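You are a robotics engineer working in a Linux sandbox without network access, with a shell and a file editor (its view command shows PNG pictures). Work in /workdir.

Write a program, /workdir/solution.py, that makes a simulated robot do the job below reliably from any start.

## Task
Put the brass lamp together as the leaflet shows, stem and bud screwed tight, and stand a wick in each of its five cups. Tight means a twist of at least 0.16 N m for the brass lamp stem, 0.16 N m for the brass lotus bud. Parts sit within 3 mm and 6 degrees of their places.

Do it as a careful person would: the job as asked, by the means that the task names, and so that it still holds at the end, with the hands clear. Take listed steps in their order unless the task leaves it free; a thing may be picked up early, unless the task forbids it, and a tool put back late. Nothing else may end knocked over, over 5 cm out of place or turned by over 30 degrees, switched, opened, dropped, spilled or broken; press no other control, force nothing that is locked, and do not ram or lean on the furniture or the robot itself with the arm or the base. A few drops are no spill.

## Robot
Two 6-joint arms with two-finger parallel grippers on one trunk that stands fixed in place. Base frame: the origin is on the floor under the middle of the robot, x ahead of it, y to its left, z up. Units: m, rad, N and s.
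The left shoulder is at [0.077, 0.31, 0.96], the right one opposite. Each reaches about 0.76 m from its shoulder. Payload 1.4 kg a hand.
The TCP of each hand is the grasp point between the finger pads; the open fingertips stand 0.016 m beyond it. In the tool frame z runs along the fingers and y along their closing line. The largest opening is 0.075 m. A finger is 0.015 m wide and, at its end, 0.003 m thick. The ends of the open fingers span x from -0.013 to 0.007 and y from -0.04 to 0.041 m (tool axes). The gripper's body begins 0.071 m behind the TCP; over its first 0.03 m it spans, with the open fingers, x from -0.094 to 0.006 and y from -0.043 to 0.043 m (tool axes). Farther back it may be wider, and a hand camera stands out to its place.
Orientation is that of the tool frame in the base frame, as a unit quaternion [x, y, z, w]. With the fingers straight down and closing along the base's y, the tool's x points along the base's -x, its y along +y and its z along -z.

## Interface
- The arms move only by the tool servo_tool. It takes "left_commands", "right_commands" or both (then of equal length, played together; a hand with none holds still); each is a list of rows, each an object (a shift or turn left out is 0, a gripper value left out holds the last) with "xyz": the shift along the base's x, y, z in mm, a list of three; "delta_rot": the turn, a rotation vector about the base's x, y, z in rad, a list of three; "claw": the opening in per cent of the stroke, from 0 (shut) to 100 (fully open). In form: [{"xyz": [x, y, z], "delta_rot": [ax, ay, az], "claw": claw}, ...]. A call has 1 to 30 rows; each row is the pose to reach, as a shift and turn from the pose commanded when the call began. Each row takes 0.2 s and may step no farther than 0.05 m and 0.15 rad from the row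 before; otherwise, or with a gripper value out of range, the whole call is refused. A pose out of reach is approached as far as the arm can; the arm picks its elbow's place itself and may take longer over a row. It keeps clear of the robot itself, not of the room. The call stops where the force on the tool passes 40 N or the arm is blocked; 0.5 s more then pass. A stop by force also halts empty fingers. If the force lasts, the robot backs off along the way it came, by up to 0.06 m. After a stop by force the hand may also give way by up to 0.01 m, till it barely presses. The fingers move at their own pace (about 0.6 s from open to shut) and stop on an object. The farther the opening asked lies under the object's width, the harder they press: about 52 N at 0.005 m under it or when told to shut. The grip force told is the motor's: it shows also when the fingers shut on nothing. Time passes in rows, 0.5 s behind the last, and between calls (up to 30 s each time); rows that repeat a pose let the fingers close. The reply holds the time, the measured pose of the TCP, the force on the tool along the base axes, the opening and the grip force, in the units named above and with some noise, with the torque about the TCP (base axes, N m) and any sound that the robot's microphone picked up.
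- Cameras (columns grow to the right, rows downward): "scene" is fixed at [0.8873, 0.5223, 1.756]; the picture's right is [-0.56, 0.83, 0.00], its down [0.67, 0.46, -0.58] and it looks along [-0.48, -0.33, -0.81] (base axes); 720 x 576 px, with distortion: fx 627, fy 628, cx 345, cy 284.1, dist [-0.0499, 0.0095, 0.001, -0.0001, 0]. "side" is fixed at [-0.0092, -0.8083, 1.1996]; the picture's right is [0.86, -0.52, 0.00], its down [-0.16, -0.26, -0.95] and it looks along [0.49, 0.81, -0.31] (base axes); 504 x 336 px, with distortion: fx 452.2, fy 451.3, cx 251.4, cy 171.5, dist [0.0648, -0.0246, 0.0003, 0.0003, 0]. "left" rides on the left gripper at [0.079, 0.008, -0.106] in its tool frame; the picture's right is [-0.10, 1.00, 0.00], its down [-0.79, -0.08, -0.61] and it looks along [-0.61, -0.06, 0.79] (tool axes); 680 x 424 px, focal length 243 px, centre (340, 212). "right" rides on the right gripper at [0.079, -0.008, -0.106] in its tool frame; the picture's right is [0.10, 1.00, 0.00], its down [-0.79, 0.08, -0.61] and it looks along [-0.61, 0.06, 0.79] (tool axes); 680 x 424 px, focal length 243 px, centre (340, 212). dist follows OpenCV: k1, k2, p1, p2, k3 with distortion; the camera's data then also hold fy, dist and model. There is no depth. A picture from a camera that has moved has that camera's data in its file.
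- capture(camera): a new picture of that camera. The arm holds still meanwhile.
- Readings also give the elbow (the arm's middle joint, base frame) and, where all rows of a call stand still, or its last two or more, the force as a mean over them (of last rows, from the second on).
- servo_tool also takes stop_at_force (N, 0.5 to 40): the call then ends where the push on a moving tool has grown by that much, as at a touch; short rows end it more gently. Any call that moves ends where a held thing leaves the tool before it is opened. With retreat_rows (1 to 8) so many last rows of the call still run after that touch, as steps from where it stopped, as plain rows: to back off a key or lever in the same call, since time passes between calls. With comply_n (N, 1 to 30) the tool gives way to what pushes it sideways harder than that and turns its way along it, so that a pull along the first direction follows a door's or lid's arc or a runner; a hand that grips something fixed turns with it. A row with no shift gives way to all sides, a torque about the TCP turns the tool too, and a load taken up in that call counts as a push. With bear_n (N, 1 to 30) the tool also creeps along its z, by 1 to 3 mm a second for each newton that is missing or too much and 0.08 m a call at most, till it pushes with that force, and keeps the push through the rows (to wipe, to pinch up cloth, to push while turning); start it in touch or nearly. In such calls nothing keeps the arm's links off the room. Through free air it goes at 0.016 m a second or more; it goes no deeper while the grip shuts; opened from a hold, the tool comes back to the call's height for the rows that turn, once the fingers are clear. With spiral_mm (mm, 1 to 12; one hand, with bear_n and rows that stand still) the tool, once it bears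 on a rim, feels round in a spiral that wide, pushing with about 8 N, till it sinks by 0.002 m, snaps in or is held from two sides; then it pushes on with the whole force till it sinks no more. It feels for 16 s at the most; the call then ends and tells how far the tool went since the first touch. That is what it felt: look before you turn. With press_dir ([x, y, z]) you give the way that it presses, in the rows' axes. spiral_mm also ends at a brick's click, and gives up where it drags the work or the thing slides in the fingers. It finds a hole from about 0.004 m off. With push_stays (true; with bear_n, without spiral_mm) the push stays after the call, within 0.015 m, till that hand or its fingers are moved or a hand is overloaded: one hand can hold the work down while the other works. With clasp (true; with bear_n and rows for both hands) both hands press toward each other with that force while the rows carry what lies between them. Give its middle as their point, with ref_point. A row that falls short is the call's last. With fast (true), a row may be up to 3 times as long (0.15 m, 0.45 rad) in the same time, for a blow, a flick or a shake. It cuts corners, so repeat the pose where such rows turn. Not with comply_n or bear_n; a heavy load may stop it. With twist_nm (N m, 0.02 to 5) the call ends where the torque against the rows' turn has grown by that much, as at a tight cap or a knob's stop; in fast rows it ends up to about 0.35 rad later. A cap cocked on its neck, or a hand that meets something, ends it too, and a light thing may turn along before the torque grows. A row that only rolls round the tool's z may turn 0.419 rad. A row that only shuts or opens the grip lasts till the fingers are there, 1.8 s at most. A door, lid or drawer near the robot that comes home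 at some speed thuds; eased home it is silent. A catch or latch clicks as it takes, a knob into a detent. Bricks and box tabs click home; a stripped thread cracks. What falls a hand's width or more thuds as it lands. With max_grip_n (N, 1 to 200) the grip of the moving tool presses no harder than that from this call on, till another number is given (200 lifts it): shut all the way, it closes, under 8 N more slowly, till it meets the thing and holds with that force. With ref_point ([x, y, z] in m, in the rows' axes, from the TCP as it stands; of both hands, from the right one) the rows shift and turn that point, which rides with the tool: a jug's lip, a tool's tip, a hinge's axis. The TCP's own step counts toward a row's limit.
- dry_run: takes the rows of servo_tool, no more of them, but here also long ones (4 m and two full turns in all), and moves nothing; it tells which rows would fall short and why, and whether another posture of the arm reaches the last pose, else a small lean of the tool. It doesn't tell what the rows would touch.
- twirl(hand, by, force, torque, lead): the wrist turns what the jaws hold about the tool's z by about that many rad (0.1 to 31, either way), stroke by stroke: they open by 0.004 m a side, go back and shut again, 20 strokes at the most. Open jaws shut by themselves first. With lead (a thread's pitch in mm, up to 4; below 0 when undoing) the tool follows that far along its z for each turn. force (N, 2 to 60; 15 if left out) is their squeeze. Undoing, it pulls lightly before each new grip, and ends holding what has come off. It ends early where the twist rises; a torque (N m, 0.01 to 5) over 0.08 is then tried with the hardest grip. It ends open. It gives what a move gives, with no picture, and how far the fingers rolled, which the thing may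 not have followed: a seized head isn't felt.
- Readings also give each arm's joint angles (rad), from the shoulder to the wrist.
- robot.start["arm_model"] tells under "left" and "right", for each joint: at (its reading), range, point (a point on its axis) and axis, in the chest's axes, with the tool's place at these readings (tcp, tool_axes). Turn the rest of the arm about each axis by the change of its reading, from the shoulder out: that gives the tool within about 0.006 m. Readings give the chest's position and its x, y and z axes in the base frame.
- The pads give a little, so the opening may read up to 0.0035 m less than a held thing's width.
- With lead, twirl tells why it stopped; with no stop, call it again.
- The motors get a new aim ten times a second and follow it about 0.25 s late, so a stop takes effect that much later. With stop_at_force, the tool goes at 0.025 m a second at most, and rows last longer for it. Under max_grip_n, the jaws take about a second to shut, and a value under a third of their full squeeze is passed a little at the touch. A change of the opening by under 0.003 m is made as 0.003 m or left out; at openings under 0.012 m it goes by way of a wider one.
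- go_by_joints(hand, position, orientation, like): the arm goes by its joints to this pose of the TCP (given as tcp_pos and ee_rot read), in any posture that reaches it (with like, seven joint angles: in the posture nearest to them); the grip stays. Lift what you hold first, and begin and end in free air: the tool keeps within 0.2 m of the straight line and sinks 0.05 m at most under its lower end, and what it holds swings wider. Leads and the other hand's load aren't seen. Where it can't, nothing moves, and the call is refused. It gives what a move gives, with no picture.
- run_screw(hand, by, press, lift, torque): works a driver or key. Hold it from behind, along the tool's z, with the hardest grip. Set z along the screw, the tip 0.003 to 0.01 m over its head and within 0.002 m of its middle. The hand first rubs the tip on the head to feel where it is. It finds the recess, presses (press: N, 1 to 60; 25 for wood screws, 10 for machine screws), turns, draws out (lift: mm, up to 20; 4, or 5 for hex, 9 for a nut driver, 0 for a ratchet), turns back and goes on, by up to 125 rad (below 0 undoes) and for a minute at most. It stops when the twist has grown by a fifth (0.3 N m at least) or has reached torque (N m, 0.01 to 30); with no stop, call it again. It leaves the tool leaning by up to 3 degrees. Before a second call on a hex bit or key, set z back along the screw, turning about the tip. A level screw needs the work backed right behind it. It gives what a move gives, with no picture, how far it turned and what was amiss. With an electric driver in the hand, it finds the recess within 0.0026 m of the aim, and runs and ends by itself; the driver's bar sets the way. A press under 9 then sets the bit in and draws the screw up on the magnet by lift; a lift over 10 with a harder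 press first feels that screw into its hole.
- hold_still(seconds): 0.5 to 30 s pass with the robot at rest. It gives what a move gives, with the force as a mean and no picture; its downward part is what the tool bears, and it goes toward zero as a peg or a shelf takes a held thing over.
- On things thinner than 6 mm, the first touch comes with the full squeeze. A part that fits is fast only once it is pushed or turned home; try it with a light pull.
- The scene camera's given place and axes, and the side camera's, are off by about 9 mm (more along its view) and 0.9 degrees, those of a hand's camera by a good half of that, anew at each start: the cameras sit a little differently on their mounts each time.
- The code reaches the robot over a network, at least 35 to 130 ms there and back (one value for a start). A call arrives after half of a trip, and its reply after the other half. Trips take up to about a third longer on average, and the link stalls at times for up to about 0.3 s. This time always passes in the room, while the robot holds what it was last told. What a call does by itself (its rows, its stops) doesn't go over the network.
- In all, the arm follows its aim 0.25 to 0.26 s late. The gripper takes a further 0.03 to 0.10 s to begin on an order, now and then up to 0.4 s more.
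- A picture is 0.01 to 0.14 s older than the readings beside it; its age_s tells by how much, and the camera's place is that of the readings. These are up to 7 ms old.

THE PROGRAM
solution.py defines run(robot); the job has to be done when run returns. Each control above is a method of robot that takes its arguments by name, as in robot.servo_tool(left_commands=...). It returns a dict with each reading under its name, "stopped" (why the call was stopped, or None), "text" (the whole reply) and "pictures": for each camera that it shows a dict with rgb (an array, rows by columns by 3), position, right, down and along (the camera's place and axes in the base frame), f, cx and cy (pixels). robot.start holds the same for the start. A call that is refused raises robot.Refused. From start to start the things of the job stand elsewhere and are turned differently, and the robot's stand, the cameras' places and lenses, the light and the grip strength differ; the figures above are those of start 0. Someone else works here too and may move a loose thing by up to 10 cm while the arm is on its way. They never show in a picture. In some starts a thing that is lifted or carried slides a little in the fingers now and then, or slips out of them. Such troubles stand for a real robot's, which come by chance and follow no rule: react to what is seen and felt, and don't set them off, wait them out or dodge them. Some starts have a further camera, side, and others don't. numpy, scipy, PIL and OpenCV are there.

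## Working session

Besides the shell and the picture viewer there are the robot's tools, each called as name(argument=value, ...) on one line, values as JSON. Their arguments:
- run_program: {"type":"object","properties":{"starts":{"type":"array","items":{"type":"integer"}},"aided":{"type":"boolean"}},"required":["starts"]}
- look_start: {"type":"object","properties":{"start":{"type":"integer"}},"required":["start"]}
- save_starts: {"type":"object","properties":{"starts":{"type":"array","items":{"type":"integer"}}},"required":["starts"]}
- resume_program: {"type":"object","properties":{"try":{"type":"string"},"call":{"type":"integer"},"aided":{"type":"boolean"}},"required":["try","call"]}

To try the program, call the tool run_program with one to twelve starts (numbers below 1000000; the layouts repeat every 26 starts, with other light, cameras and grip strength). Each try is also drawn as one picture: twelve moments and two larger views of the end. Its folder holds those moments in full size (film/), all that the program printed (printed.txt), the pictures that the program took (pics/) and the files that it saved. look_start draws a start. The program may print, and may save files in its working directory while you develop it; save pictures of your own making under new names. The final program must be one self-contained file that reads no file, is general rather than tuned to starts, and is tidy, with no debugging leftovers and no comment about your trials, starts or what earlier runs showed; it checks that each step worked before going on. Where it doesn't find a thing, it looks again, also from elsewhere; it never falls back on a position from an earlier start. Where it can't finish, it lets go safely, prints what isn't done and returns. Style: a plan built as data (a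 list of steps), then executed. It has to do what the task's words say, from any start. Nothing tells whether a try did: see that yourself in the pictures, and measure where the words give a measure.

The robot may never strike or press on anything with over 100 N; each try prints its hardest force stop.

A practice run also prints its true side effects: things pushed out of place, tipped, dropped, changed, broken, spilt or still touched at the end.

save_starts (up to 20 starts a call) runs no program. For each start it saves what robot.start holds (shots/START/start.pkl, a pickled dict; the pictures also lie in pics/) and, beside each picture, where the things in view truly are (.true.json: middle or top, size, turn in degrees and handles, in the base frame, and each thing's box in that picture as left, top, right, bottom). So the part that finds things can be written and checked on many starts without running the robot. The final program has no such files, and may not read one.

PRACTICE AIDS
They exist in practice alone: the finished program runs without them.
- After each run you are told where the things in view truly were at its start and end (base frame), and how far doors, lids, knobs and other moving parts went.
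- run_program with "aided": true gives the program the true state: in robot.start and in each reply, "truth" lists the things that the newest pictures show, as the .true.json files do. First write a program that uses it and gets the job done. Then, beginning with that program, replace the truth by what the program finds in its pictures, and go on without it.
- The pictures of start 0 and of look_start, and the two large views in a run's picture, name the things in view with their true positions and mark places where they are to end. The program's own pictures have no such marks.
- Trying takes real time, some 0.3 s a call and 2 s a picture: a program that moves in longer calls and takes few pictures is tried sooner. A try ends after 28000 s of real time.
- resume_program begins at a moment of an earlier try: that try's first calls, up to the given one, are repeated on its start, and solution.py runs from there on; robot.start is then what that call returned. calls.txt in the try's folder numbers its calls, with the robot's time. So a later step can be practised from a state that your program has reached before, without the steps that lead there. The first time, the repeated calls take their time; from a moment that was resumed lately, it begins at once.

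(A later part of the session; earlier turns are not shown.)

```bash
cd /workdir/dev; cat src/60_planning.py src/65_paths.py
```

```text
# ---------------------------------------------------------------- planning

def filled(corners, spacing):
    """Evenly spaced points in the hull of the corners, beginning with those."""
    kept = np.array(corners, float)
    for ends in combinations(corners, 2):
        for point in np.linspace(*ends, 40):
            if norm(kept - point).min() > spacing:
                kept = np.r_[kept, [point]]
    return kept


HAND_SPHERES = np.array(  # centre and radius in mm, and the finger that each rides on
    [(x, finger * y, z, radius, finger) for finger in (1, -1)
     for body, spacing, radius in ((FINGER_TIP, 4.5, 0), (FINGER_ROOT, 12, 2)) for x, y, z in filled(body, spacing)]
    + [(*point, 7, 0) for point in filled(HOUSING, 27)] + [(20, 0, -115, 27, 0), (50, 0, -115, 27, 0)])
EYE = np.array([79, 0, -106]) * MM  # about where a hand's camera sits
LEANS, BEARINGS = np.arange(-135, 136, 15) * DEG, np.arange(0, 360, 10) * DEG
FINGER_ROOM = 10 * MM  # the jaws open by this much more than a part is wide
RUN_UP, LIFT = 50 * MM, 40 * MM  # the straight stretches of the empty and of the loaded hand
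RELAY_COST = 4.0
SPOKE_WIDTH, TIPPING_ROOM = 6.6 * MM, 38 * MM  # opened this far, the jaws let a cup fall through between them


def arm_spheres(arm, joints, opening, load=np.zeros((0, 3))):
    """Centres and radii of spheres that cover the hand, its camera, its load (tool-frame points) and the forearm."""
    frames = arm.frames(joints)
    camera = transform(arm.mount, grid((-10, -10, -10), (10, 10, -10), 20).reshape(-1, 3) * MM)
    tool, (elbow, wrist, hand) = frames[-1], (frames[k][..., None, :3, 3] for k in (2, 3, 4))
    spread = HAND_SPHERES[:, 4:] * (tool[..., :3, 1] * np.reshape(opening, (-1, 1)) / 2)[..., None, :]
    centres = [transform(tool, HAND_SPHERES[:, :3] * MM) + spread, transform(tool, camera), transform(tool, load),
               hand, wrist + (elbow - wrist) * np.linspace(0, 1, 6)[:, None]]
    return np.concatenate(centres, -2), MM * np.r_[HAND_SPHERES[:, 3], [16] * 4, [0] * len(load), [45] * 7]


def palm_gap(poses, points):
    """How far the gripper's body keeps from the points at these tool poses."""
    return box_distance(transform(inverse(poses), points), *np.array([(-94, -43, -135), (7, 43, -62)]) * MM).min(-1)


def shortage(value, enough):
    return np.maximum(1 - value / enough, 0) ** 2


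def grip_table(*rows):
    """Ways to hold a part: the tool's pose in the part's frame, how far the jaws open round it, and how poor the grip is."""
    return np.rec.array(list(rows), dtype=[("pose", float, (4, 4)), ("opening", float), ("cost", float)])


def grips_on(shape):
    rows = []
    for aside in (-4 * MM, 0, 4 * MM):
        pads = lambda beyond: FINGERS_DOWN @ shift(aside, 0, beyond - 16 * MM)
        for height, beyond, opening in shape.holds:
            cost = (2.7 * MM / beyond) ** 2 + ((height - shape.holds[0, 0]) / shape.height) ** 2 + 100 * abs(aside)
            for lean in LEANS:
                pose = shift(z=height) @ turn("y", -lean) @ pads(beyond)
                facing = unit(transform(pose, EYE) - shape.middle)[2]  # seen along its axis or from below, it is hard to make out
                unseen = 3 * max(facing, 0) ** 16 * (shape in (BUD, WICK)) + 8 * max(-facing - 0.5, 0)
                rows.append((pose, opening, cost + unseen + 0.5 * (lean - 0.2) ** 2))
        if shape is BUD:  # end to end, where its sides can't be reached
            rows += [(shift(*shape.middle) @ turn("x", way * 90 * DEG) @ pads(4 * MM), shape.height + FINGER_ROOM, 3 + 300 * abs(aside))
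                     for way in (1, -1)]
    return grip_table(*(row for row in rows if palm_gap(row[0], shape.skin) > 5 * MM))


def pose_costs(arm, scene, part, poses, openings, others, lift, beds=(), squeeze=0.0):
    """How poor these tool poses at the part are (infinite where they won't do).

    A fingertip may brush the ground and the beds, and the hand may pass the others closer than is safe by squeeze.
    """
    path = [poses] + [pose for share in (1, 0.4) for pose in (poses @ shift(z=-share * RUN_UP), shift(z=share * lift) @ poses)]
    joints, slack = arm.backward(np.array(path))
    slack = slack.min(0)
    able = (slack > 0.04) & (transform(poses, np.r_[[EYE], np.array(HOUSING) * MM])[..., 2].min(-1) > TABLE)
    wicks, rooms = [other for other in others if other.shape is WICK], np.ones((3, *able.shape))
    for stage in joints:
        centres, radii = arm_spheres(arm, stage[able], openings[able.nonzero()[0]])
        shut = arm_spheres(arm, stage[able], 0)[0]
        gaps = [scene.distance(centres + 2.5 * MM * UP, [part, *beds]) - MM,
                parts_distance(centres, others), np.minimum(parts_distance(centres, wicks), parts_distance(shut, wicks))]
        rooms[:, able] = np.minimum(rooms[:, able], (gaps - radii).min(-1))
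        able &= (rooms[0] > -2 * MM - squeeze / 2) & (rooms[1:] > -squeeze).all(0)
    costs = (6 * shortage(rooms[0], 4.2 * MM) + 8 * (rooms[0] < 0) + 2 * shortage(rooms[1], 12 * MM) + 12 * shortage(rooms[2], 9 * MM)
             + 1.5 * shortage(slack, 0.4) + 4 * shortage(slack, 0.15) + 0.15 * (joints[0, ..., 4:] ** 2).sum(-1))
    for pose in part.shunned:
        costs += 8 * np.exp(-2 * ((poses - pose) ** 2).sum((-2, -1)))
    return np.where(able, costs, np.inf)


def stances(arm, scene, part, grips, others, lift=LIFT):
    """Tool poses round the part, for each grip and bearing, and their costs."""
    poses = part.pose @ turn("z", BEARINGS) @ grips.pose[:, None]
    return poses, pose_costs(arm, scene, part, poses, grips.opening, others, lift, squeeze=2 * MM * max(part.tries - 2, 0))


def best_stances(arm, scene, part, grips, others):
    batches = [stances(arm, scene, part, grips[k:k + 20], others) for k in range(0, len(grips), 20)]
    poses, costs = map(np.concatenate, zip(*batches))
    return poses[np.arange(len(grips)), costs.argmin(1)], costs.min(1)


@dataclass
class Route:
    """One carry: which arm takes the part at which tool pose, and where it puts it."""
    cost: float
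    arm: Arm = None
    opening: float = 0.0
    take: np.ndarray = None
    goal: np.ndarray = None
    give: np.ndarray = None


class Options:
    """The grips with which the arms can hold a part where it is, and the best tool pose for each."""

    def __init__(self, arms, scene, part, others):
        self.scene, self.shape, self.others, self.grips = scene, part.shape, others, grips_on(part.shape)
        reaches = self.grips.pose[:, 2, 3] + 12 * MM * self.grips.pose[:, 2, 2] - part.shape.core
        self.grips.cost += (part.shape.weight * reaches * np.sin(part.tilt) / 0.05) ** 2  # a heavy lying part would swing in the fingers
        self.choices = {arm: best_stances(arm, scene, part, self.grips, others) for arm in arms}

    def to(self, goal):
        best = Route(np.inf)
        for arm, (takes, costs) in self.choices.items():
            costs = costs + self.grips.cost
            for batch in np.array_split(np.argsort(costs), len(costs) // 20 + 1):
                if costs[batch[0]] < best.cost - 0.2:
                    gives, more = best_stances(arm, self.scene, Part(self.shape, goal), self.grips[batch], self.others)
                    k = (costs[batch] + more).argmin()
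                    route = Route(costs[batch[k]] + more[k], arm, self.grips.opening[batch[k]], takes[batch[k]], goal, gives[k])
                    best = min(best, route, key=lambda route: route.cost)
        return best


def resting_places(scene, part, others):
    """Poses in which the part could be put down for a while, on the board and clear of everything."""
    radius = max(part.shape.radius, part.reach if part.shape in (BUD, WICK) else 0)
    inset = BOARD_SIZE / 2 - min(radius, 0.03) - 10 * MM
    spots = transform(scene.board.pose, grid((*-inset, 0), (*inset, 0), 10 * MM).reshape(-1, 3))
    room = np.minimum(scene.distance(spots + 0.06 * UP, []) + 0.05, parts_distance(spots + 8 * MM * UP, others))
    room = np.minimum(room, norm(spots - transform(scene.board.pose, PEG))) - radius
    worth, poses = np.where(room > 6 * MM, 3 * np.minimum(room, 0.05) - norm(spots - (0.3, 0, BOARD)), -np.inf), []
    while np.isfinite(worth.max()) and len(poses) < 3:
        poses.append(shift(*spots[worth.argmax()]))
        worth[norm(spots - poses[-1][:3, 3]) < 0.07] = -np.inf
    if part.shape in (BUD, WICK) and poses:
        lying = shift(z=part.shape.radius) @ turn("z", np.arange(8) * 45 * DEG) @ turn("y", 90 * DEG) @ shift(z=-part.shape.core)
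        poses += list(poses[0] @ lying)
    return poses


def as_it_hangs(arm, spot):
    """The held part's pose where it touches this spot, with the fingers pointing down."""
    away = spot - arm.base
    tool = tool_pose(*spot, np.arctan2(away[1], away[0]), 0.3)
    return shift(z=spot[2] - transform(tool, arm.held.skin)[:, 2].min()) @ tool @ arm.held.pose


def plan_route(arms, scene, part, goals):
    """The carry to one of the goals, or to a resting place from which another grip or the other arm does better."""
    others = scene.without(part)
    start = Options(arms, scene, part, others)
    routes = [start.to(goal) for goal in goals]
    if min(route.cost for route in routes) > RELAY_COST + 3:
        ends = [Options(arms, scene, Part(part.shape, goal), others) for goal in sorted(goals, key=lambda goal: goal[0, 3])[:2]]
        for pose in resting_places(scene, part, others):
            routes.append(start.to(pose))
            if np.isfinite(routes[-1].cost):
                routes[-1].cost += min(end.to(pose).cost for end in ends) + RELAY_COST
    return min(routes, key=lambda route: route.cost)


def plan_rescue(arms, scene, part):
    """Any pinch that gets a bud or a wick out of a tight spot, however it then sits between the pads; the route has no goal."""
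    shape = part.shape
    core = max(transform(part.pose, np.outer((shape.core, shape.core + 5 * MM), UP)), key=lambda point: point[2])
    yaws, pitches, rolls = np.meshgrid(np.arange(-150, 151, 10), np.r_[0:48:12, 48:76:3], np.arange(-120, 121, 10))
    poses = tool_pose(*core, yaws * DEG, pitches * DEG, rolls * DEG)
    poses = poses[abs(poses[..., 2, 1]) < 0.6]
    across = (part.skin - core) @ poses[:, :3, 1].T
    openings = np.minimum(np.ptp(across, axis=0) + FINGER_ROOM, MAX_OPENING)
    poses = poses @ shift(0, (across.max(0) + across.min(0)) / 2, 0.7 * shape.core_radius - 16 * MM)
    tips = np.concatenate([on_finger(FINGER_TIP, finger, shape.width) for finger in (1, -1)])
    poses = shift(z=np.maximum(part.skin[:, 2].min() + MM - transform(poses, tips)[..., 2].min(1), 0)) @ poses
    x, _, z = transform(inverse(poses), core[None])[:, 0].T
    depth = np.min([16 * MM - z, 7 * MM - x, (23 * MM + x - z) * 0.7], 0)  # of the core on the pads
    own = (3.5 * MM / np.maximum(depth, 1e-4)) ** 2 + 12 * (poses[:, :3, 1] @ part.pose[:3, 2]) ** 4
    beds = [other for other in scene.parts if other.shape is DISH]
    others, best = scene.without(part, *beds), Route(np.inf)
    overhang = np.concatenate([part.skin] + [other.skin for other in others if other.shape is RING])
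    for arm in arms:
        able = np.flatnonzero((depth > MM) & (arm.backward(poses)[1] > 0.04))
        for batch in np.array_split(able[np.argsort(own[able])], len(able) // 500 + 1):
            if len(batch) and own[batch[0]] < best.cost:
                costs = own[batch] + pose_costs(arm, scene, part, poses[batch], openings[batch], others, 8 * MM, beds, 5 * MM)
                gaps = palm_gap(poses[batch], overhang)
                costs += np.where(gaps > -2 * MM, 10 * shortage(gaps, 9 * MM), np.inf)
                k = batch[costs.argmin()]
                best = min(best, Route(costs.min(), arm, openings[k], poses[k]), key=lambda route: route.cost)
    return best


def plan_spoke_pinch(arms, scene, ring):
    """A pinch on a spoke of the ring, as flat as can be if it lies upside down; the route has no goal."""
    cups, radii, leans, flips, depths = (values.ravel() for values in np.meshgrid(
        range(len(CUPS)), np.arange(17, 27, 3) * MM, np.arange(0, 181, 5) * DEG, (0, np.pi), np.array([1, 3]) * MM))
    poses = ring.pose @ CUPS[cups] @ shift(radii - 46 * MM, 0, 1.9 * MM) @ turn("y", -leans) @ turn("z", flips) @ shift(z=depths - 16 * MM)
    openings, best = np.full(len(poses), SPOKE_WIDTH + FINGER_ROOM), Route(np.inf)
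    own = 60 * np.maximum(np.cos(leans) - 0.45, 0) ** 2 + 3 * MM / depths
    for arm in arms:
        costs = own + pose_costs(arm, scene, ring, poses, openings, scene.without(ring), LIFT)
        best = min(best, Route(costs.min(), arm, openings[0], poses[costs.argmin()]), key=lambda route: route.cost)
    return best


def plan_tipping(arm, scene, places):
    """A tool pose that stands the ring on its edge at one of the places, leaning so that it tips the right way up."""
    yaws, pitches, rolls = np.meshgrid(np.arange(-180, 180, 15), np.arange(20, 85, 4), (0, 180))
    tools = tool_pose(0, 0, 0, yaws * DEG, pitches * DEG, rolls * DEG).reshape(-1, 4, 4)
    tools = tools[np.argsort(-(tools @ arm.held.pose)[:, 2, 2])]
    tools = tools[(tools @ arm.held.pose)[:, 2, 2] > np.cos(76 * DEG)]
    skins, axes = transform(tools, arm.held.skin), (tools @ arm.held.pose)[:, :3, 2]
    edges = skins[np.arange(len(tools)), skins[..., 2].argmin(1)]
    landings = edges - 0.05 * unit(axes * (1, 1, 0))
    landings[:, :2] = (transform(tools, arm.held.middle[None])[:, 0] - 0.03 * unit(axes * (1, 1, 0)))[:, :2]
    for place in places:
        poses = shift(*(place[:3, 3] - landings).T) @ tools
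        joints, slack = arm.backward(np.array([shift(z=10 * MM) @ poses, shift(z=LIFT) @ poses, poses @ shift(z=-RUN_UP)]))
        for k in np.flatnonzero(slack.min(0) > 0.08):
            if clearances(arm, scene, joints[:2, k], TIPPING_ROOM)[1].min() > 8 * MM:
                return poses[k]
    raise Trouble("there is no way to tip the ring over")


def plan_strokes(arms, scene, part):
    """The arm, the tool's first pose and the angle of a long clockwise stroke about the part's axis."""
    grips = grips_on(part.shape)
    grips = grips[grips.pose[:, 2, 2] < -0.7]  # a leaning hand drags the lamp about
    others, best = scene.without(part), (np.inf,)
    for arm in arms:
        poses, costs = stances(arm, scene, part, grips, others, lift=0.0)
        for length in range(4, 19):
            runs = (np.arange(len(BEARINGS))[:, None] - np.arange(length + 1)) % len(BEARINGS)
            totals = costs[:, runs].max(2) + (2 * grips.cost + 12 * grips.pose[:, 2, 2])[:, None] + 40 / length
            grip, first = np.unravel_index(totals.argmin(), totals.shape)
            if totals[grip, first] < best[0]:
                best = totals[grip, first], arm, poses[grip, first], length * BEARINGS[1]
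    if len(best) == 1:
        raise Trouble(f"there is no way to turn the {part.shape.name}")
    return best[1:]


def plan_giving(arm, scene, goals, drop=4 * MM):
    """The best of the goals for the part as it sits in the hand: its number, the tool's pose there, and how much higher that holds it."""
    grips, best = grip_table((inverse(arm.held.pose), arm.width + FINGER_ROOM, 0.0)), (np.inf,)
    for k, goal in enumerate(goals):
        for rise in np.arange(0, drop + 1e-6, MM):  # the fingers may need it let go a little higher
            poses, costs = best_stances(arm, scene, Part(arm.held.shape, shift(z=rise) @ goal), grips, scene.parts)
            if costs[0] + rise / (1.5 * MM) < best[0]:
                best = costs[0] + rise / (1.5 * MM), k, poses[0], rise
    if len(best) == 1:
        raise Trouble(f"the {arm.held.shape.name} can't be put down in this grip")
    return best[1:]


# ---------------------------------------------------------------- paths and viewpoints

MARGIN = 12 * MM


def clearances(arm, scene, joints, opening):
    """The spheres of the arm and its load in these postures, and how far each keeps from everything."""
    centres, radii = arm_spheres(arm, joints, opening, arm.held.skin[::3] if arm.held else np.zeros((0, 3)))
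    gaps = scene.distance(centres, scene.parts) - radii
    if arm.held:  # should it slip out, it is to fall on the counter
        gaps[:, 0] = np.minimum(gaps[:, 0], scene.over_counter(centres[:, 0]))
    return centres, gaps


def plan_path(arm, scene, goal, opening, chance):
    """Postures from the present one to the goal, with free straight moves between them."""
    ends = np.array([arm.joints, goal])
    end_centres, end_gaps = clearances(arm, scene, ends, opening)

    def free(joints):
        centres, gaps = clearances(arm, scene, joints, opening)
        allowed = (end_gaps - MM + 0.2 * norm(centres[:, None] - end_centres)).min(1)
        return (gaps > np.minimum(allowed, MARGIN)).all(1)

    @cache
    def passable(i, j):
        steps = np.linspace(nodes[i], nodes[j], int(5 * lengths[i, j]))
        return free(steps[3::6]).all() and free(steps).all()

    nodes = ends
    shares, rises, backs = np.reshape(np.meshgrid([0, 0.5, 1], [0.02, 0.05, 0.1, 0.16, 0.22], [0, 0.04, 0.1]), (3, -1))
    for spread in (0, 0.15, 0.3, 0.5):
        blends = ends[0] + shares[:, None] * (ends[1] - ends[0]) + chance.normal(0, spread, (len(shares), 6))
        joints, slack = arm.backward(shift(z=rises) @ arm.forward(blends) @ shift(z=-backs))
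        nodes = np.r_[nodes, joints[(slack > 0.05) & free(joints)]]
        tips = arm.forward(nodes)[:, :3, 3]
        lengths = norm(tips[:, None] - tips) / 0.04 + norm(nodes[:, None] - nodes) / 0.3 + 3
        links = lengths.copy()
        while (before := shortest_path(links, indices=0, return_predecessors=True)[1])[1] >= 0:
            chain = [1]
            while chain[0]:
                chain.insert(0, before[chain[0]])
            blocked = next((pair for pair in zip(chain, chain[1:]) if not passable(*sorted(pair))), None)
            if blocked is None:
                return nodes[chain]
            links[blocked] = links[blocked[::-1]] = np.inf
    raise Trouble("there is no free path")


def eased(arm, postures):
    """Joint angles, one for each servo row, that begin and end each stretch gently."""
    path = []
    for start, end in zip(postures, postures[1:]):
        way = twist_between(arm.forward(start), arm.forward(end))
        rows = int(1.5 * max(norm(way[:3]) / 0.04, norm(way[3:]) / 0.13, abs(end - start).max() / 0.13)) + 2
        path += [start + (end - start) * (1 - np.cos(np.pi * row / rows)) / 2 for row in range(1, rows + 1)]
    return path


def plan_vantage(arm, scene, part, near, eyes, chance, lowest=0.0):
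    """A tool pose round the one given that shows the part well, and from another side than these eyes."""
    pivot, view, screens = shift(*part.middle), View(arm, arm.picture), scene.screens(part)
    window = view.clear * (1 - view.silhouette(arm.held.skin)) if arm.held else view.clear
    marks = part.skin[::len(part.skin) // 40 + 1]
    for spread, back in ((1, 0), (1.6, 0), (2.5, 0), (1.6, 0.06), (2.5, 0.12)):
        swings, nudges = spread * chance.normal(size=(2, 1500, 6)) * [[(0, 0, 0, 0.3, 0.3, 0.5)], [(0.025,) * 3 + (0.2,) * 3]]
        poses = nudged(pivot, swings) @ inverse(pivot) @ nudged(shift(z=back / 2) @ near @ shift(z=-back), nudges)
        joints, slack = arm.backward(poses)
        shown = sample(window, np.round(view.project(transform(view.tool @ inverse(poses), marks)))).mean(1)
        sights = (poses @ arm.mount)[:, :3, 3] - part.middle
        apart = norm(unit(sights)[:, None] - unit(np.reshape(eyes, (-1, 3)) - part.middle)).min(1, initial=0.6)
        worth = (0.2 + apart) * np.minimum(max(0.15, 2 * part.reach) / norm(sights), 1) / (1 + 0.1 * norm(joints - arm.joints))
        best = np.argsort(-worth * shown * (slack > 0.1) * (poses[:, 2, 3] > lowest))[:250]
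        best = best[(slack[best] > 0.1) & (poses[best, 2, 3] > lowest)]
        best = best[clearances(arm, scene, joints[best], arm.width)[1].min(1, initial=1) > MARGIN + 8 * MM][:24]
        shares = np.array([visible_outline(part, view.as_from(joints[k]), screens)[4] for k in best])
        if len(best) > 3 and shares.max() > 0.1:
            return poses[best[(worth[best] * shares).argmax()]]
    raise Trouble(f"there is no view of the {part.shape.name}")
```

```bash
cd /workdir/dev; sed -n 1,300p src/70_job.py
```

```text
# ---------------------------------------------------------------- the job

SURVEY = {  # tool poses for the first pictures: x, y, z, heading, lean, roll
    "left": [(0.27, 0.28, 1.06, -0.1, 0.6, 0.0), (0.42, 0.2, 1.06, -0.2, 0.5, 0.0), (0.30, 0.10, 0.96, -0.2, 0.1, 0.0),
             (0.38, 0.06, 0.96, -0.6, 0.15, 1.1), (0.46, 0.05, 0.96, -0.1, 0.3, 0.0), (0.38, -0.03, 0.98, -1.2, 0.4, 0.0),
             (0.33, -0.04, 0.95, -0.8, 0.15, -0.9)],
    "right": [(0.33, -0.47, 0.97, -0.3, 0.3, 0.0), (0.37, -0.45, 0.88, 0.2, 0.25, 0.0), (0.28, -0.30, 1.04, 0.0, 0.6, 0.0),
              (0.40, -0.30, 0.96, 0.0, 0.1, 1.2), (0.52, -0.27, 0.95, 0.0, 0.25, 0.0), (0.43, -0.17, 0.98, 1.0, 0.35, 0.0),
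              (0.27, -0.17, 0.95, 0.1, 0.05, 0.0), (0.38, -0.08, 0.96, 0.6, 0.15, -1.1), (0.47, -0.08, 0.955, 0.1, 0.3, 0.0),
              (0.35, 0.06, 0.97, 0.8, 0.3, 0.0)]}
SEATS = {FOOT: 0.0, DISH: 42 * MM, STEM: 56 * MM, RING: 155 * MM, BUD: 171 * MM}  # heights in the finished lamp
STUDS = {DISH: FOOT, STEM: FOOT, RING: STEM, BUD: STEM}  # on whose stud each part goes
THREADS, LEAD = {STEM: 6 * np.pi, BUD: 12 * np.pi}, 0.2 * MM  # about how far they turn till tight, and sink for each rad
TIGHT = 0.22  # N m; the task asks for 0.16
HOVER = 22 * MM  # over a stud, for the last look
SWEEPS = [(0, 0), (0, 0), (0, 2), (0, -2), (-3, 0), (0, 4), (0, -4), (3, 0)]  # mm ahead of and beside where a stud is seen
CUP_FLOORS = CUPS @ shift(z=2.5 * MM)
SEATED = np.r_[2 * MM, 2 * MM, 2 * MM, 0.01, 0.01, 0.2]  # doubts about a part on the lamp,
GRIPPED = np.r_[[1.2 * MM] * 3, [0.03] * 3]  # about one in the hand,
SLID = np.r_[3 * MM, 0.5 * MM, 3 * MM, 0.03, 0.1, 0.03]  # about one that has slid there, in the tool's axes,
ASKEW = np.r_[[5 * MM] * 3, [0.2] * 3]  # and about one that may sit wrongly
FAR_REACHES = (16, 12, 9, 7, 5, 4, 3, 2, 2)  # pixels, to find the edges of the lamp from afar


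class Job:
    """What is known of the counter and the lamp, and the steps that work on them."""

    def __init__(self, robot):
        self.arms = [Arm(robot, name) for name in SURVEY]
        self.chance = np.random.default_rng(0)
        self.scene = None
        self.lamp, self.cups = {}, {}  # the parts put together, by shape, and the wicks, by cup
        self.turned = {}  # how far the stem and the bud have been screwed on
        self.lost = []  # parts that went missing, where they were last seen

    def loose(self, shape):
        return [part for part in self.scene.without(*self.lamp.values(), *self.cups.values()) if part.shape is shape]

    # moving

    def move(self, arm, pose, opening=None):
        goal, slack = arm.backward(pose)
        if slack < 0:
            raise Trouble("a pose is out of reach")
        postures = plan_path(arm, self.scene, goal, max(arm.width, opening or 0), self.chance)
        note("move", arm.name, pose[:3, 3], len(postures))
        arm.run(eased(arm, postures), opening)
        arm.trim(postures[-1] - postures[-2])

    def park(self, arm):
        pose = tool_pose(0.15, 0.56 * arm.side, 1.07, 1.25 * arm.side, 0.5)
        if norm(arm.pose[:3, 3] - pose[:3, 3]) > 0.05:
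            self.move(arm, pose)

    def travel(self, arm, pose, opening=None):
        """Bring one hand to the pose, with the other out of its way."""
        self.park(self.arms[arm is self.arms[0]])
        self.move(arm, pose, opening)

    def back_off(self, arm):
        arm.withdraw(arm.pose @ shift(z=-RUN_UP))

    def under_ring(self, point):
        return RING in self.lamp and (box_distance(point - self.lamp[DISH].middle, (-0.06, -0.06, -0.01), (0.06, 0.06, 0.06)) < 0)

    def lift(self, arm):
        """Raise the hand; from under the ring it has to draw back instead."""
        if self.under_ring(arm.pose[:3, 3]):
            arm.withdraw(shift(z=8 * MM) @ arm.pose @ shift(z=-RUN_UP))
        else:
            arm.withdraw(shift(z=LIFT) @ arm.pose)

    # looking

    def views_of(self, arm, part, near, eyes=(), count=2, lowest=0.0):
        """Pictures of the part from round the pose near, from sides unlike each other and the given eyes."""
        views = []
        for _ in range(count):
            self.travel(arm, plan_vantage(arm, self.scene, part, near, [*eyes, *(view.eye for view in views)], self.chance, lowest))
            views.append(arm.look())
        return views

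    def standpoint(self, part, lowest=0.0):
        """An arm, and a tool pose over the part, to look at it from."""
        x, y, z = part.middle
        arm = min(self.arms, key=lambda arm: abs(y - 0.8 * arm.base[1] - 0.2 * arm.pose[1, 3]))
        away = part.middle - arm.base
        near = tool_pose(x, y, z, np.arctan2(away[1], away[0]), np.clip(3.5 * (norm(away[:2]) - 0.38), 0, 0.9))
        return arm, shift(z=max(0.05, lowest - z - 0.02)) @ near @ shift(z=-0.05)

    def views_from_above(self, part, lowest=0.0):
        arm, near = self.standpoint(part, lowest)
        return self.views_of(arm, part, near, lowest=lowest)

    def survey(self):
        """Calibrate both hands and find the board, the mat and the parts."""
        aside = lambda arm: arm.follow(straight(arm.pose, tool_pose(0.22, 0.36 * arm.side, 1.0, 0, 0.1), 0.04, 0.13))
        views = []
        for arm, other in (self.arms, self.arms[::-1]):
            aside(other)
            for place in SURVEY[arm.name]:
                arm.follow(straight(arm.pose, tool_pose(*place), 0.04, 0.12))
                views.append(arm.look())
        calibrate(self.arms, views)
        board = find_board(views)
        self.scene = scene = Scene(board, find_mat(views, board))
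        for shape in (FOOT, DISH, RING, STEM, BUD, WICK):
            centre, reach = (transform(board, PEG), 0.05) if shape is STEM else (board[:3, 3] + (0, 0.04, 0), np.array([0.18, 0.36]))
            scene.parts += search(shape, views, scene.places_for(shape, centre, reach), scene, shape.count)
        note("survey", board[:3, 3], self.scene.mat[:3, 3], *[f"\n   {p.shape.name} {p.middle} {p.tilt / DEG:.0f} {p.match:.2f}" for p in scene.parts])

    def seek(self, shape):
        """The loose parts of this shape.  A missing one is looked for where it got lost, and all over if no other is known."""
        scene, views, known = self.scene, [], len(self.loose(shape))
        on_ground = lambda spot: Part(PATCH, shift(*spot[:2], scene.ground(spot)))
        likely = [part.middle for part in self.lost[::-1] if part.shape is shape] or [transform(scene.board.pose, PEG + (0.04, 0, 0))]
        marks = [on_ground(spot) for spot in transform(scene.board.pose, grid((-0.13, -0.27, 0), (0.13, 0.39, 0), 0.13).reshape(-1, 3))]
        marks += [on_ground(spot) for spot in likely] + [self.lamp[tray] for tray in (DISH, RING) if tray in self.lamp]
        marks.sort(key=lambda mark: min(norm((mark.middle - spot) * (1, 1, 0.3)) + 0.02 * age for age, spot in enumerate(likely)))
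        for mark in marks[:3 if known else None]:
            if len(self.loose(shape)) > known or sum(part.shape is shape for part in scene.parts) >= shape.count:
                break
            with suppress(Trouble):
                views = views[-6:] + self.views_from_above(mark, lowest=0.87 if STEM in self.lamp else 0.93)
                scene.parts += search(shape, views, scene.places_for(shape, mark.middle, 0.1), scene, 1)
            note("seek", shape.name, mark.middle, [(p.middle, round(p.match, 2)) for p in self.loose(shape)])
        if not self.loose(shape):
            raise Missing(f"the {shape.name} wasn't found")
        return self.loose(shape)

    def forget(self, part):
        self.scene.parts.remove(part)
        self.lost.append(part)

    def fitted(self, part, views):
        """A loose part as the views show it near its known place; its match is 0 if its colour is wrong."""
        trials, screens = [(Part(part.shape, part.pose), ANYHOW)], self.scene.screens(part)
        if part.tilt < 12 * DEG:
            yaw = np.arctan2(part.pose[1, 0], part.pose[0, 0])
            trials.insert(0, (Part(part.shape, shift(*part.pose[:3, 3]) @ turn("z", yaw)), STANDING))
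        found = right_way_round(best_fit(trials, views, screens), views, screens)
        note("refind", part.shape.name, (twist_between(part.pose, found.pose) * 1e3).round(1), "tilt %.0f match %.2f colour %.2f" % (found.tilt / DEG, found.match, colour_share(found, views, screens)), [v.id for v in views])
        found.match *= has_its_colour(found, views, screens)
        return found

    def refind(self, part, found, views):
        """Take over where a loose part was found, or search round it; if it has gone far, the step has to begin again."""
        scene, shape, before = self.scene, part.shape, part.middle
        self.forget(part)
        if found.match < 0.8:
            near = search(shape, views, scene.places_for(shape, before, 0.12), scene, 1)
            if near and (near[0].match > found.match + 0.1 or found.match < 0.5):
                found = near[0]
        if found.match < 0.5:
            raise Trouble(f"the {shape.name} is no longer there")
        part.pose, part.match = found.pose, found.match
        scene.parts.append(self.lost.pop())
        if norm(part.middle - before) > 15 * MM:
            raise Trouble(f"the {shape.name} has been moved")

    def sight(self, arm, part, near):
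        """Look at a loose part from two sides round the pose near, and from two more if it isn't plain; gives the views."""
        views = []
        for _ in range(2):
            views += self.views_of(arm, part, near, [(near @ arm.mount)[:3, 3], *(view.eye for view in views)])
            found = self.fitted(part, views)
            if found.match > 0.75:
                break
        self.refind(part, found, views)
        part.pose = self.scene.settled(part)
        return views

    def height_of(self, shape):
        """How high a part sits on the lamp just now."""
        return SEATS[shape] + (LEAD * max(THREADS[shape] - self.turned[shape], 0) if shape in THREADS else 0)

    def column(self, count=None):
        """The lamp's round parts, or so many of the lowest, as one part."""
        bodies = [(shape.bodies[0][0], shift(z=self.height_of(shape))) for shape in list(self.lamp)[:count] if shape is not RING]
        return Part(Shape("lamp", bodies, core=(0, 0)), shift(*self.lamp[FOOT].pose[:2, 3], TABLE))

    def refind_lamp(self, views):
        """Bring the lamp in line with fresh views and tell whether they show it; if it has gone far, the step has to begin again."""
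        column, before = self.column(), self.lamp[FOOT].middle
        screens = self.scene.screens(*(part for part in self.lamp.values() if part.shape is not RING))
        found = best_fit([(self.column(), STANDING)], views, screens, FAR_REACHES)
        if found.match < 0.55:  # its top part may have come off, or it may stand elsewhere
            trials = [found, self.column(max(len(self.lamp) - 1, 1))]
            trials += [Part(column.shape, pose) for pose in brassy_places(column.shape, column.pose, views)]
            screens = self.scene.screens(*self.lamp.values(), *self.cups.values())
            found = best_fit([(trial, STANDING) for trial in trials], views, screens)
        note("lamp", (twist_between(self.lamp[FOOT].pose, found.pose) * 1e3).round(1), "match %.2f" % found.match, [v.id for v in views])
        if found.match < 0.5:
            return False
        for shape, part in self.lamp.items():
            yaw = np.arctan2(part.pose[1, 0], part.pose[0, 0]) if shape is RING else 0.0
            part.pose = shift(*transform(found.pose, self.height_of(shape) * UP)) @ turn("z", yaw)
        if RING in self.lamp:
            ring = self.lamp[RING]
            trials = [(Part(RING, ring.pose @ turn("z", yaw * DEG)), SEATED) for yaw in (0, 12, -12, 24, -24, 36)]
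            found = best_fit(trials[:1], views, self.scene.screens(ring), FAR_REACHES)
            if found.match < 0.8:
                found = best_fit(trials, views, self.scene.screens(ring), FAR_REACHES)
            note("ring", (twist_between(ring.pose, found.pose) * 1e3).round(1), "match %.2f" % found.match)
            ring.pose, ring.match = found.pose, found.match
            for cup, wick in self.cups.items():
                wick.pose = ring.pose @ CUP_FLOORS[cup]
        for view, slip in zip(views, found.slips):
            view.align(slip, views[-1])
        if norm(self.lamp[FOOT].middle - before) > 15 * MM:
            raise Trouble("the lamp has been moved")
        return True

    def sight_lamp(self, arm, part, near, views=()):
        """Look at a part of the lamp from two sides round the pose near, and from more till the lamp is made out."""
        views = list(views)
        for count in range(2, 6):
            views += self.views_of(arm, part, near, [view.eye for view in views], count - len(views))
            if self.refind_lamp(views):
                return views
            part = self.lamp[FOOT]
        raise Trouble("the lamp can't be made out")

    def refind_held(self, arm, view):
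        """See how the part sits in the hand; it may have swung or slid between the pads."""
        tool, screens = view.tool, self.scene.screens()
        found = best_fit([(arm.held.moved(tool), GRIPPED)], [view], screens, (6, 4, 3, 2))
        if found.match < 0.8:
            doubt = SLID[:, None] * np.kron(np.eye(2), tool[:3, :3].T)
            slid = best_fit([(arm.held.moved(tool @ turn("y", swing * DEG)), doubt) for swing in (0, 7, -7, 14, -14, 22, -22, 32, -32)],
                            [view], screens)
            found = slid if slid.match > max(0.75, found.match + 0.15) else found
        note("held", found.shape.name, (twist_between(tool @ arm.held.pose @ shift(*found.shape.middle), found.pose @ shift(*found.shape.middle)) * 1e3).round(1), "match %.2f" % found.match, "w %.1f" % (arm.width * 1e3), [view.id])
        if found.match > 0.5:
            arm.held = found.moved(inverse(tool))

    # taking and giving

    def route_for(self, part, goals):
        awkward = self.under_ring(part.middle) or part.shape is RING and part.tilt > 90 * DEG
        route = Route(np.inf) if awkward else plan_route(self.arms, self.scene, part, goals)
        last_resort = {BUD: plan_rescue, WICK: plan_rescue, RING: plan_spoke_pinch}.get(part.shape)
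        return last_resort(self.arms, self.scene, part) if last_resort and not route.arm else route

    def take(self, part, goals):
        """Pick the part up in a grip that suits one of the goals or a resting place; gives the route."""
        shape = part.shape
        route = self.route_for(part, goals)
        arm, near = (route.arm, route.take @ shift(z=-RUN_UP)) if route.arm else self.standpoint(part)
        views = self.sight(arm, part, near)
        if self.under_ring(part.middle):
            self.refind_lamp(views)
        route = self.route_for(part, goals)
        if not route.arm:
            raise Trouble(f"the {shape.name} is out of reach")
        arm, planned, screens = route.arm, part.pose, self.scene.screens(part)
        part.shunned += (route.take,)
        note("route", shape.name, arm.name, "%.1f" % route.cost, (inverse(part.pose) @ route.take)[:3, 2:].T.ravel().round(3), "%.0f" % (route.opening * 1e3), "rescue" if route.goal is None else "relay" * all(route.goal is not goal for goal in goals))
        self.travel(arm, route.take @ shift(z=-RUN_UP), route.opening)
        views.append(arm.look())
        if visible_outline(part, views[-1], screens)[4] > 0.3 and best_fit([(Part(shape, planned), SEATED)], views[-1:], screens).match < 0.4:
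            views = views[-1:]  # it may just have been moved
        self.refind(part, self.fitted(part, views), views)
        if route.goal is None:  # there is no room to turn the hand
            take = shift(*transform(part.pose - planned, shape.core * UP)) @ route.take
        else:
            take = swung(planned, part.pose) @ inverse(planned) @ route.take
        if norm(twist_between(route.take, take)[3:]) > 20 * DEG:
            raise Trouble(f"the {shape.name} lies otherwise than it seemed")
        arm.approach(take, -RUN_UP * take[:3, 2])
        arm.grip(0, 5 if shape is WICK else 8 if route.opening > 0.05 else 200)
        note("gripped", shape.name, "%.1f" % (arm.width * 1e3), (twist_between(take, arm.pose) * 1e3).round(1))
        arm.grasp = min(shape.width, route.opening - FINGER_ROOM)
        if not 0.4 * arm.grasp < arm.width < route.opening - 2 * MM:
            raise Trouble(f"the {shape.name} isn't between the fingers")
        self.scene.parts.remove(part)
        arm.held = part.moved(inverse(arm.pose))
        pads = transform(inverse(take), part.middle)[1] - arm.held.middle[1]
        arm.held = arm.held.moved(shift(y=pads))  # the jaws centre it
        arm.burden_point = arm.held.middle
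        arm.bear(shape.weight)
        self.lift(arm)
        self.check_hold(arm)
        return route

    def check_hold(self, arm):
        if not arm.keeps_hold:
            raise Trouble(f"the {arm.held.shape.name} has slipped out")

    def let_go(self, arm):
        """Open the hand and draw it back; gives the part as it was left."""
        part, arm.held = arm.held.moved(arm.pose), None
        self.scene.parts.append(part)
        arm.bear(0, arm.width + FINGER_ROOM)
        self.back_off(arm)
        return part

    def set_down(self, arm, goals, drop, views=()):
```

```bash
cd /workdir/dev; sed -n 300,600p src/70_job.py
```

```text
    def set_down(self, arm, goals, drop, views=()):
        """Put the held part at one of the goals (a function that lists them); gives that goal's number and the part.

        Views are given where the goals lie on the lamp.
        """
        k, pose, rise = plan_giving(arm, self.scene, goals(), drop)
        self.travel(arm, shift(z=LIFT) @ pose)
        view = arm.look()
        if views:
            self.refind_lamp([*views, view])
        self.refind_held(arm, view)
        pose = arm.placing(shift(z=rise) @ goals()[k])
        above = shift(z=8 * MM) @ pose
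        asked = arm.approach(above, (LIFT - 8 * MM) * UP)
        arm.follow(straight(above, shift(z=-2 * MM) @ pose, 3.5 * MM) + (asked - above))
        note("down", (twist_between(pose, arm.pose) * 1e3).round(1), "rise %.1f" % (1e3 * rise))
        self.check_hold(arm)
        if views and arm.pose[2, 3] > pose[2, 3] + 4 * MM:
            raise Trouble(f"the {arm.held.shape.name} doesn't go down")
        return k, self.let_go(arm)

    def tip_over(self, arm, pose):
        """Stand the ring, which is held from its underside, on its edge and let it tip over; gives it as it then lies."""
        self.travel(arm, shift(z=LIFT) @ pose)
        arm.follow(straight(arm.pose, pose, 4 * MM))
        self.lost.append(arm.held.moved(arm.pose))
        arm.held = None
        arm.bear(0, TIPPING_ROOM)
        self.back_off(arm)
        return self.seek(RING)[0]

    def lay_aside(self, arm, wished=None):
        """Put the held part down: as wished, or else at a resting place, or else just as it hangs."""
        places = resting_places(self.scene, arm.held.moved(arm.pose), self.scene.parts)
        if arm.held.shape is RING and arm.held.pose[2, 2] > 0:
            with suppress(Trouble):
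                return self.tip_over(arm, plan_tipping(arm, self.scene, places))
        for goals in ([] if wished is None else [wished], places, [as_it_hangs(arm, place[:3, 3]) for place in places[:3]]):
            with suppress(Trouble):
                plan_giving(arm, self.scene, goals, 12 * MM)
                break
        return self.set_down(arm, lambda: goals, 12 * MM)[1]

    def fetch(self, shape, goals):
        """Get a part into a hand that can put it at one of the goals, by way of resting places if need be; gives that arm."""
        for arm in self.arms:
            if arm.held:
                return arm
        if all(part.tries >= 4 for part in self.loose(shape)):  # what is known of them may be wrong
            for part in self.loose(shape):
                self.forget(part)
        part = min(self.seek(shape), key=lambda part: (part.tries, part.middle[2] < 0.87, part.tilt < 30 * DEG, part.middle[1]))
        part.tries += 1
        for _ in range(3):
            route = self.take(part, goals)
            if any(route.goal is goal for goal in goals):
                return route.arm
            part = self.lay_aside(route.arm, route.goal)
        raise Trouble(f"no grip on the {shape.name} will do")

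    def recover(self, keep_hold):
        """Draw the hands back, and empty them unless they are to keep hold."""
        for arm in self.arms:
            cramped = self.scene and clearances(arm, self.scene, arm.joints[None], arm.width)[1].min() < MARGIN
            if arm.keeps_hold:
                if cramped:
                    self.lift(arm)
                if not keep_hold:
                    self.lay_aside(arm)
                continue
            if arm.held:
                self.lost.append(arm.held.moved(arm.pose))
                arm.held = None
            arm.bear(0, np.clip(arm.width + FINGER_ROOM, 0.03, MAX_OPENING))
            if cramped:
                self.back_off(arm)

    # the steps

    def find_foot(self):
        for shape in (STEM, FOOT):
            part = self.seek(shape)[0]
        self.lamp[FOOT] = part
        self.scene.mind_leaflet(part)

    def put_on(self, shape):
        """Fetch a part and put it on its stud; gives a view of it there."""
        carrier = self.lamp[STUDS[shape]]
        depth = SEATS[carrier.shape] + carrier.shape.height - SEATS[shape]
        top_of = lambda part: transform(part.pose, part.shape.height * UP)
        seats = lambda: [shift(*top_of(carrier) - depth * UP)]
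        arm = self.fetch(shape, seats())
        above = lambda height: shift(z=depth + height) @ plan_giving(arm, self.scene, seats())[1]
        views = self.sight_lamp(arm, carrier, above(HOVER + 10 * MM))
        self.refind_held(arm, views[-1])
        self.travel(arm, above(HOVER))

        def stud_top():
            latest = [*views, arm.look()]
            self.refind_lamp(latest)
            self.refind_held(arm, latest[-1])
            stud = best_fit([(Part(carrier.shape, carrier.pose), SEATED)], latest, self.scene.screens(carrier), reaches=(4, 3, 2))
            note("stud", (twist_between(carrier.pose, stud.pose) * 1e3).round(1), "%.2f" % stud.match, ((arm.pose @ arm.held.pose)[:3, 3] - top_of(stud)).round(4) * 1e3)
            return top_of(stud if stud.match > 0.6 else carrier)

        for ahead, aside in np.array(SWEEPS) * MM:
            top = stud_top()
            away = top - arm.base
            sunk = self.thread(arm, shift(*top) @ turn("z", np.arctan2(away[1], away[0])) @ shift(ahead, aside), depth)
            if sunk and norm(stud_top()[:2] - (arm.pose @ arm.held.pose)[:2, 3]) < 6 * MM:
                self.lamp[shape], self.turned[shape] = self.let_go(arm), 0.0
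                return arm.look()
            arm.withdraw(shift(z=top[2] + HOVER - (arm.pose @ arm.held.pose)[2, 3]) @ arm.pose)
        raise Trouble(f"the {shape.name} doesn't go on its stud")

    def thread(self, arm, top, depth):
        """Draw the held part, tipped, along x over the stud's top till its hole catches, and let it down; tells whether it sank."""
        upright = inverse(top) @ arm.placing(top)
        at = lambda ahead, height, tilt: top @ shift(ahead, 0, height) @ turn("y", -tilt) @ upright

        def has_room(tilt):
            joints, slack = arm.backward(np.array([at(-5 * MM, HOVER, tilt), at(-5 * MM, -3 * MM, tilt), at(2 * MM, -6 * MM, tilt)]))
            centres, radii = arm_spheres(arm, joints, arm.width)
            return slack.min() > 0.02 and (self.scene.distance(centres, self.scene.parts) > radii).all()

        def height_after(*poses):
            arm.follow(poses)
            self.check_hold(arm)
            note("thread", "%.0f" % (tilt / DEG), ((inverse(top) @ arm.pose @ arm.held.pose)[:3, 3] * 1e3).round(1), arm.force)
            return (arm.pose @ arm.held.pose)[2, 3] - top[2, 3]

        tilt = next(filter(has_room, np.array([8, 5, 2]) * DEG), 0.0)
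        start, behind = at(-5 * MM, HOVER, tilt), at(-5 * MM, -3.5 * MM, tilt)
        touch = height_after(*straight(arm.pose, start, 8 * MM, 0.05), start, *straight(start, behind, 4.3 * MM))
        beyond, level = at(2 * MM, touch - 4.5 * MM, tilt), at(1.5 * MM, touch - 6 * MM, 0)
        height = height_after(*straight(behind, beyond, 3.3 * MM), *straight(beyond, level, 4 * MM, 0.04), at(0, touch - 7 * MM, 0))
        caught = height < touch - 0.7 * MM
        if not caught or arm.held.shape in THREADS:
            return caught
        return height_after(*straight(arm.pose, shift(z=-depth - height - 4 * MM) @ arm.pose, 4 * MM)) < touch - depth + 6 * MM

    def verify(self, part, sits_right, views):
        """Whether a part on the lamp sits right, by these views or else by fresh ones; gives also the part as it was seen."""
        nearest = min(self.arms, key=lambda arm: norm(arm.pose[:3, 3] - part.middle))
        arm, near = (nearest, nearest.pose) if norm(nearest.pose[:3, 3] - part.middle) < 0.12 else self.standpoint(part)
        for again in (False, True):
            if again:
                arm, near = self.standpoint(part)
                views = self.views_of(arm, part, near, count=3)
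            views = self.sight_lamp(arm, part, near, views)
            found = best_fit([(Part(part.shape, part.pose), doubt) for doubt in (SEATED, ASKEW)], views, self.scene.screens(part))
            note("seat", part.shape.name, ((found.middle - part.middle) * 1e3).round(1), "tilt %.1f match %.2f" % (found.tilt / DEG, found.match), [v.id for v in views])
            if found.tilt < 6 * DEG and sits_right(found.middle - part.middle, found.match):
                return True, found
        return False, found

    def mount(self, shape):
        """Put a part on its stud, unless it is there, and see that it sits right; if not, it counts as loose again."""
        views = [] if shape in self.lamp else [self.put_on(shape)]
        right, found = self.verify(self.lamp[shape], lambda miss, match: norm(miss) < 5 * MM and match > 0.5, views)
        if not right and (self.turned[shape] == 0 or found.match < 0.5):
            self.lamp.pop(shape).pose = found.pose
            raise Trouble(f"the {shape.name} doesn't sit right")

    def tighten(self, shape):
        """Turn a part clockwise, stroke by stroke, till the wrist feels it tight."""
        self.mount(shape)
        part = self.lamp[shape]
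        arm, first, sweep = plan_strokes(self.arms, self.scene, part)
        note("strokes", arm.name, "%.0f" % (sweep / DEG), (inverse(part.pose) @ first)[:3, 2:].T)
        part.shunned += (first,)
        count = int(np.ceil(sweep / (30 * DEG)))
        stroke = turn("z", np.linspace(0, -sweep, 4 * count + 1)) @ inverse(part.pose) @ first
        views = self.sight_lamp(arm, self.column(), part.pose @ stroke[2 * count] @ shift(z=-RUN_UP))
        self.travel(arm, part.pose @ stroke[0] @ shift(z=-RUN_UP), shape.width + FINGER_ROOM)
        self.refind_lamp(views + [arm.look()])
        arm.approach(part.pose @ stroke[0], -RUN_UP * stroke[0, :3, 2])

        def resistance(start, end):
            arm.follow(part.pose @ stroke[4 * start + 1:4 * end + 1])
            return arm.moment[2]

        idle, tight, limit = [resistance(leg, leg + 1) for leg in range(count)], 0, max(self.turned[shape], THREADS[shape]) + 15
        note("idle", np.array(idle))
        while tight < 2:
            if self.turned[shape] > limit:
                raise Trouble(f"the {shape.name} doesn't get tight")
            views = [arm.look()]
            arm.follow(part.pose @ stroke[-2::-1])
            self.refind_lamp(views + [arm.look()])
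            arm.grip(0)
            if arm.width < 0.5 * shape.width:
                raise Trouble(f"the {shape.name} isn't between the fingers")
            arm.burden, arm.burden_point = np.r_[1.5 * UP, 0, 0, 0], np.zeros(3)
            marks = range(count + 1) if tight or self.turned[shape] + sweep > THREADS[shape] - 1 else (0, count)
            for start, end in zip(marks, marks[1:]):
                torque = resistance(start, end) - idle[end - 1]
                self.turned[shape] += sweep * (end - start) / count
                tight = tight + torque // TIGHT if torque > TIGHT and self.turned[shape] > 0.6 * THREADS[shape] else 0
                note("turn", "%.1f %.2f" % (self.turned[shape], torque), (twist_between(part.pose @ stroke[4 * end], arm.pose) * 1e3).round(0), arm.force, "%.1f" % (arm.width * 1e3))
                if tight >= 2:
                    break
            arm.bear(0, shape.width + FINGER_ROOM)
        print(f"The {shape.name} is tight: it resists with {torque:.2f} N m.")
        self.turned[shape] = max(self.turned[shape], THREADS[shape])
        self.back_off(arm)

    def fill_cups(self, count):
        """Stand wicks in the cups till so many are filled."""
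        while len(self.cups) < count:
            ring, free = self.lamp[RING], [cup for cup in range(len(CUPS)) if cup not in self.cups]
            goals = lambda: list(ring.pose @ CUP_FLOORS[free] @ shift(z=1.0 * MM))
            arm = self.fetch(WICK, goals())
            free = [cup for cup, goal in zip(free, goals()) if parts_distance(goal[None, :3, 3], self.loose(WICK)) > 12 * MM]
            views = self.sight_lamp(arm, ring, shift(z=LIFT) @ plan_giving(arm, self.scene, goals())[1])
            self.refind_held(arm, views[-1])
            k, wick = self.set_down(arm, goals, 4 * MM, views)
            self.cups[free[k]] = wick
            self.check_wick(free[k], [arm.look()], 2.3 * MM)

    def check_wick(self, cup, views, leeway):
        """See that a wick stands upright in the middle of this cup; if not, it counts as loose again."""
        right, found = self.verify(self.cups[cup], lambda miss, match: norm(miss[:2]) < leeway and match > 0.7, views)
        if not right:
            self.cups.pop(cup).pose = found.pose
            raise Trouble("a wick doesn't stand right")

    def review(self):
        """See that all wicks still stand."""
        self.fill_cups(len(CUPS))
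        arm, near = self.standpoint(self.lamp[RING])
        views = self.views_of(arm, self.lamp[RING], near, count=3)
        for cup in range(len(CUPS)):
            self.check_wick(cup, views, 2.7 * MM)

    def clear_hands(self):
        for arm in self.arms:
            self.park(arm)


PLAN = [
    ("look the counter over", Job.survey),
    ("find the foot", Job.find_foot),
    ("put the dish on the foot", Job.mount, DISH),
    ("stand the stem on the foot", Job.mount, STEM),
    ("screw the stem tight", Job.tighten, STEM),
    ("put the ring on the stem", Job.mount, RING),
    ("stand the bud on the stem", Job.mount, BUD),
    ("screw the bud tight", Job.tighten, BUD),
    *[(f"stand wick {count} in a cup", Job.fill_cups, count) for count in range(1, len(CUPS) + 1)],
    ("see that all wicks stand", Job.review),
    ("draw the hands back", Job.clear_hands),
]
ATTEMPTS = 16
SETBACKS = (Trouble, ValueError, IndexError, cv2.error)  # the last three: pictures from which nothing can be reckoned


def carry_out(job, title, action, *arguments):
    """Do one step, afresh after each setback; tells whether it got done."""
    used = 0
    while used < ATTEMPTS:
        try:
            action(job, *arguments)
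            return True
        except SETBACKS as setback:
            print(f"{title}: {setback}")
            note("TROUBLE", title, setback, *([] if isinstance(setback, Trouble) else [__import__("traceback").format_exc()]))
            used += getattr(setback, "effort", 1)
        for _ in range(3):
            with suppress(*SETBACKS):
                job.recover(keep_hold=used % 2 == 1 and used < ATTEMPTS)
                break
    return False


def run(robot):
    job = Job(robot)
    for number, step in enumerate(PLAN):
        if not carry_out(job, *step):
            with suppress(*SETBACKS):
                job.clear_hands()
            print("Not done: " + "; ".join(title for title, *_ in PLAN[number:]))
            return
    print("The lamp is put together, with a wick in each cup.")
```

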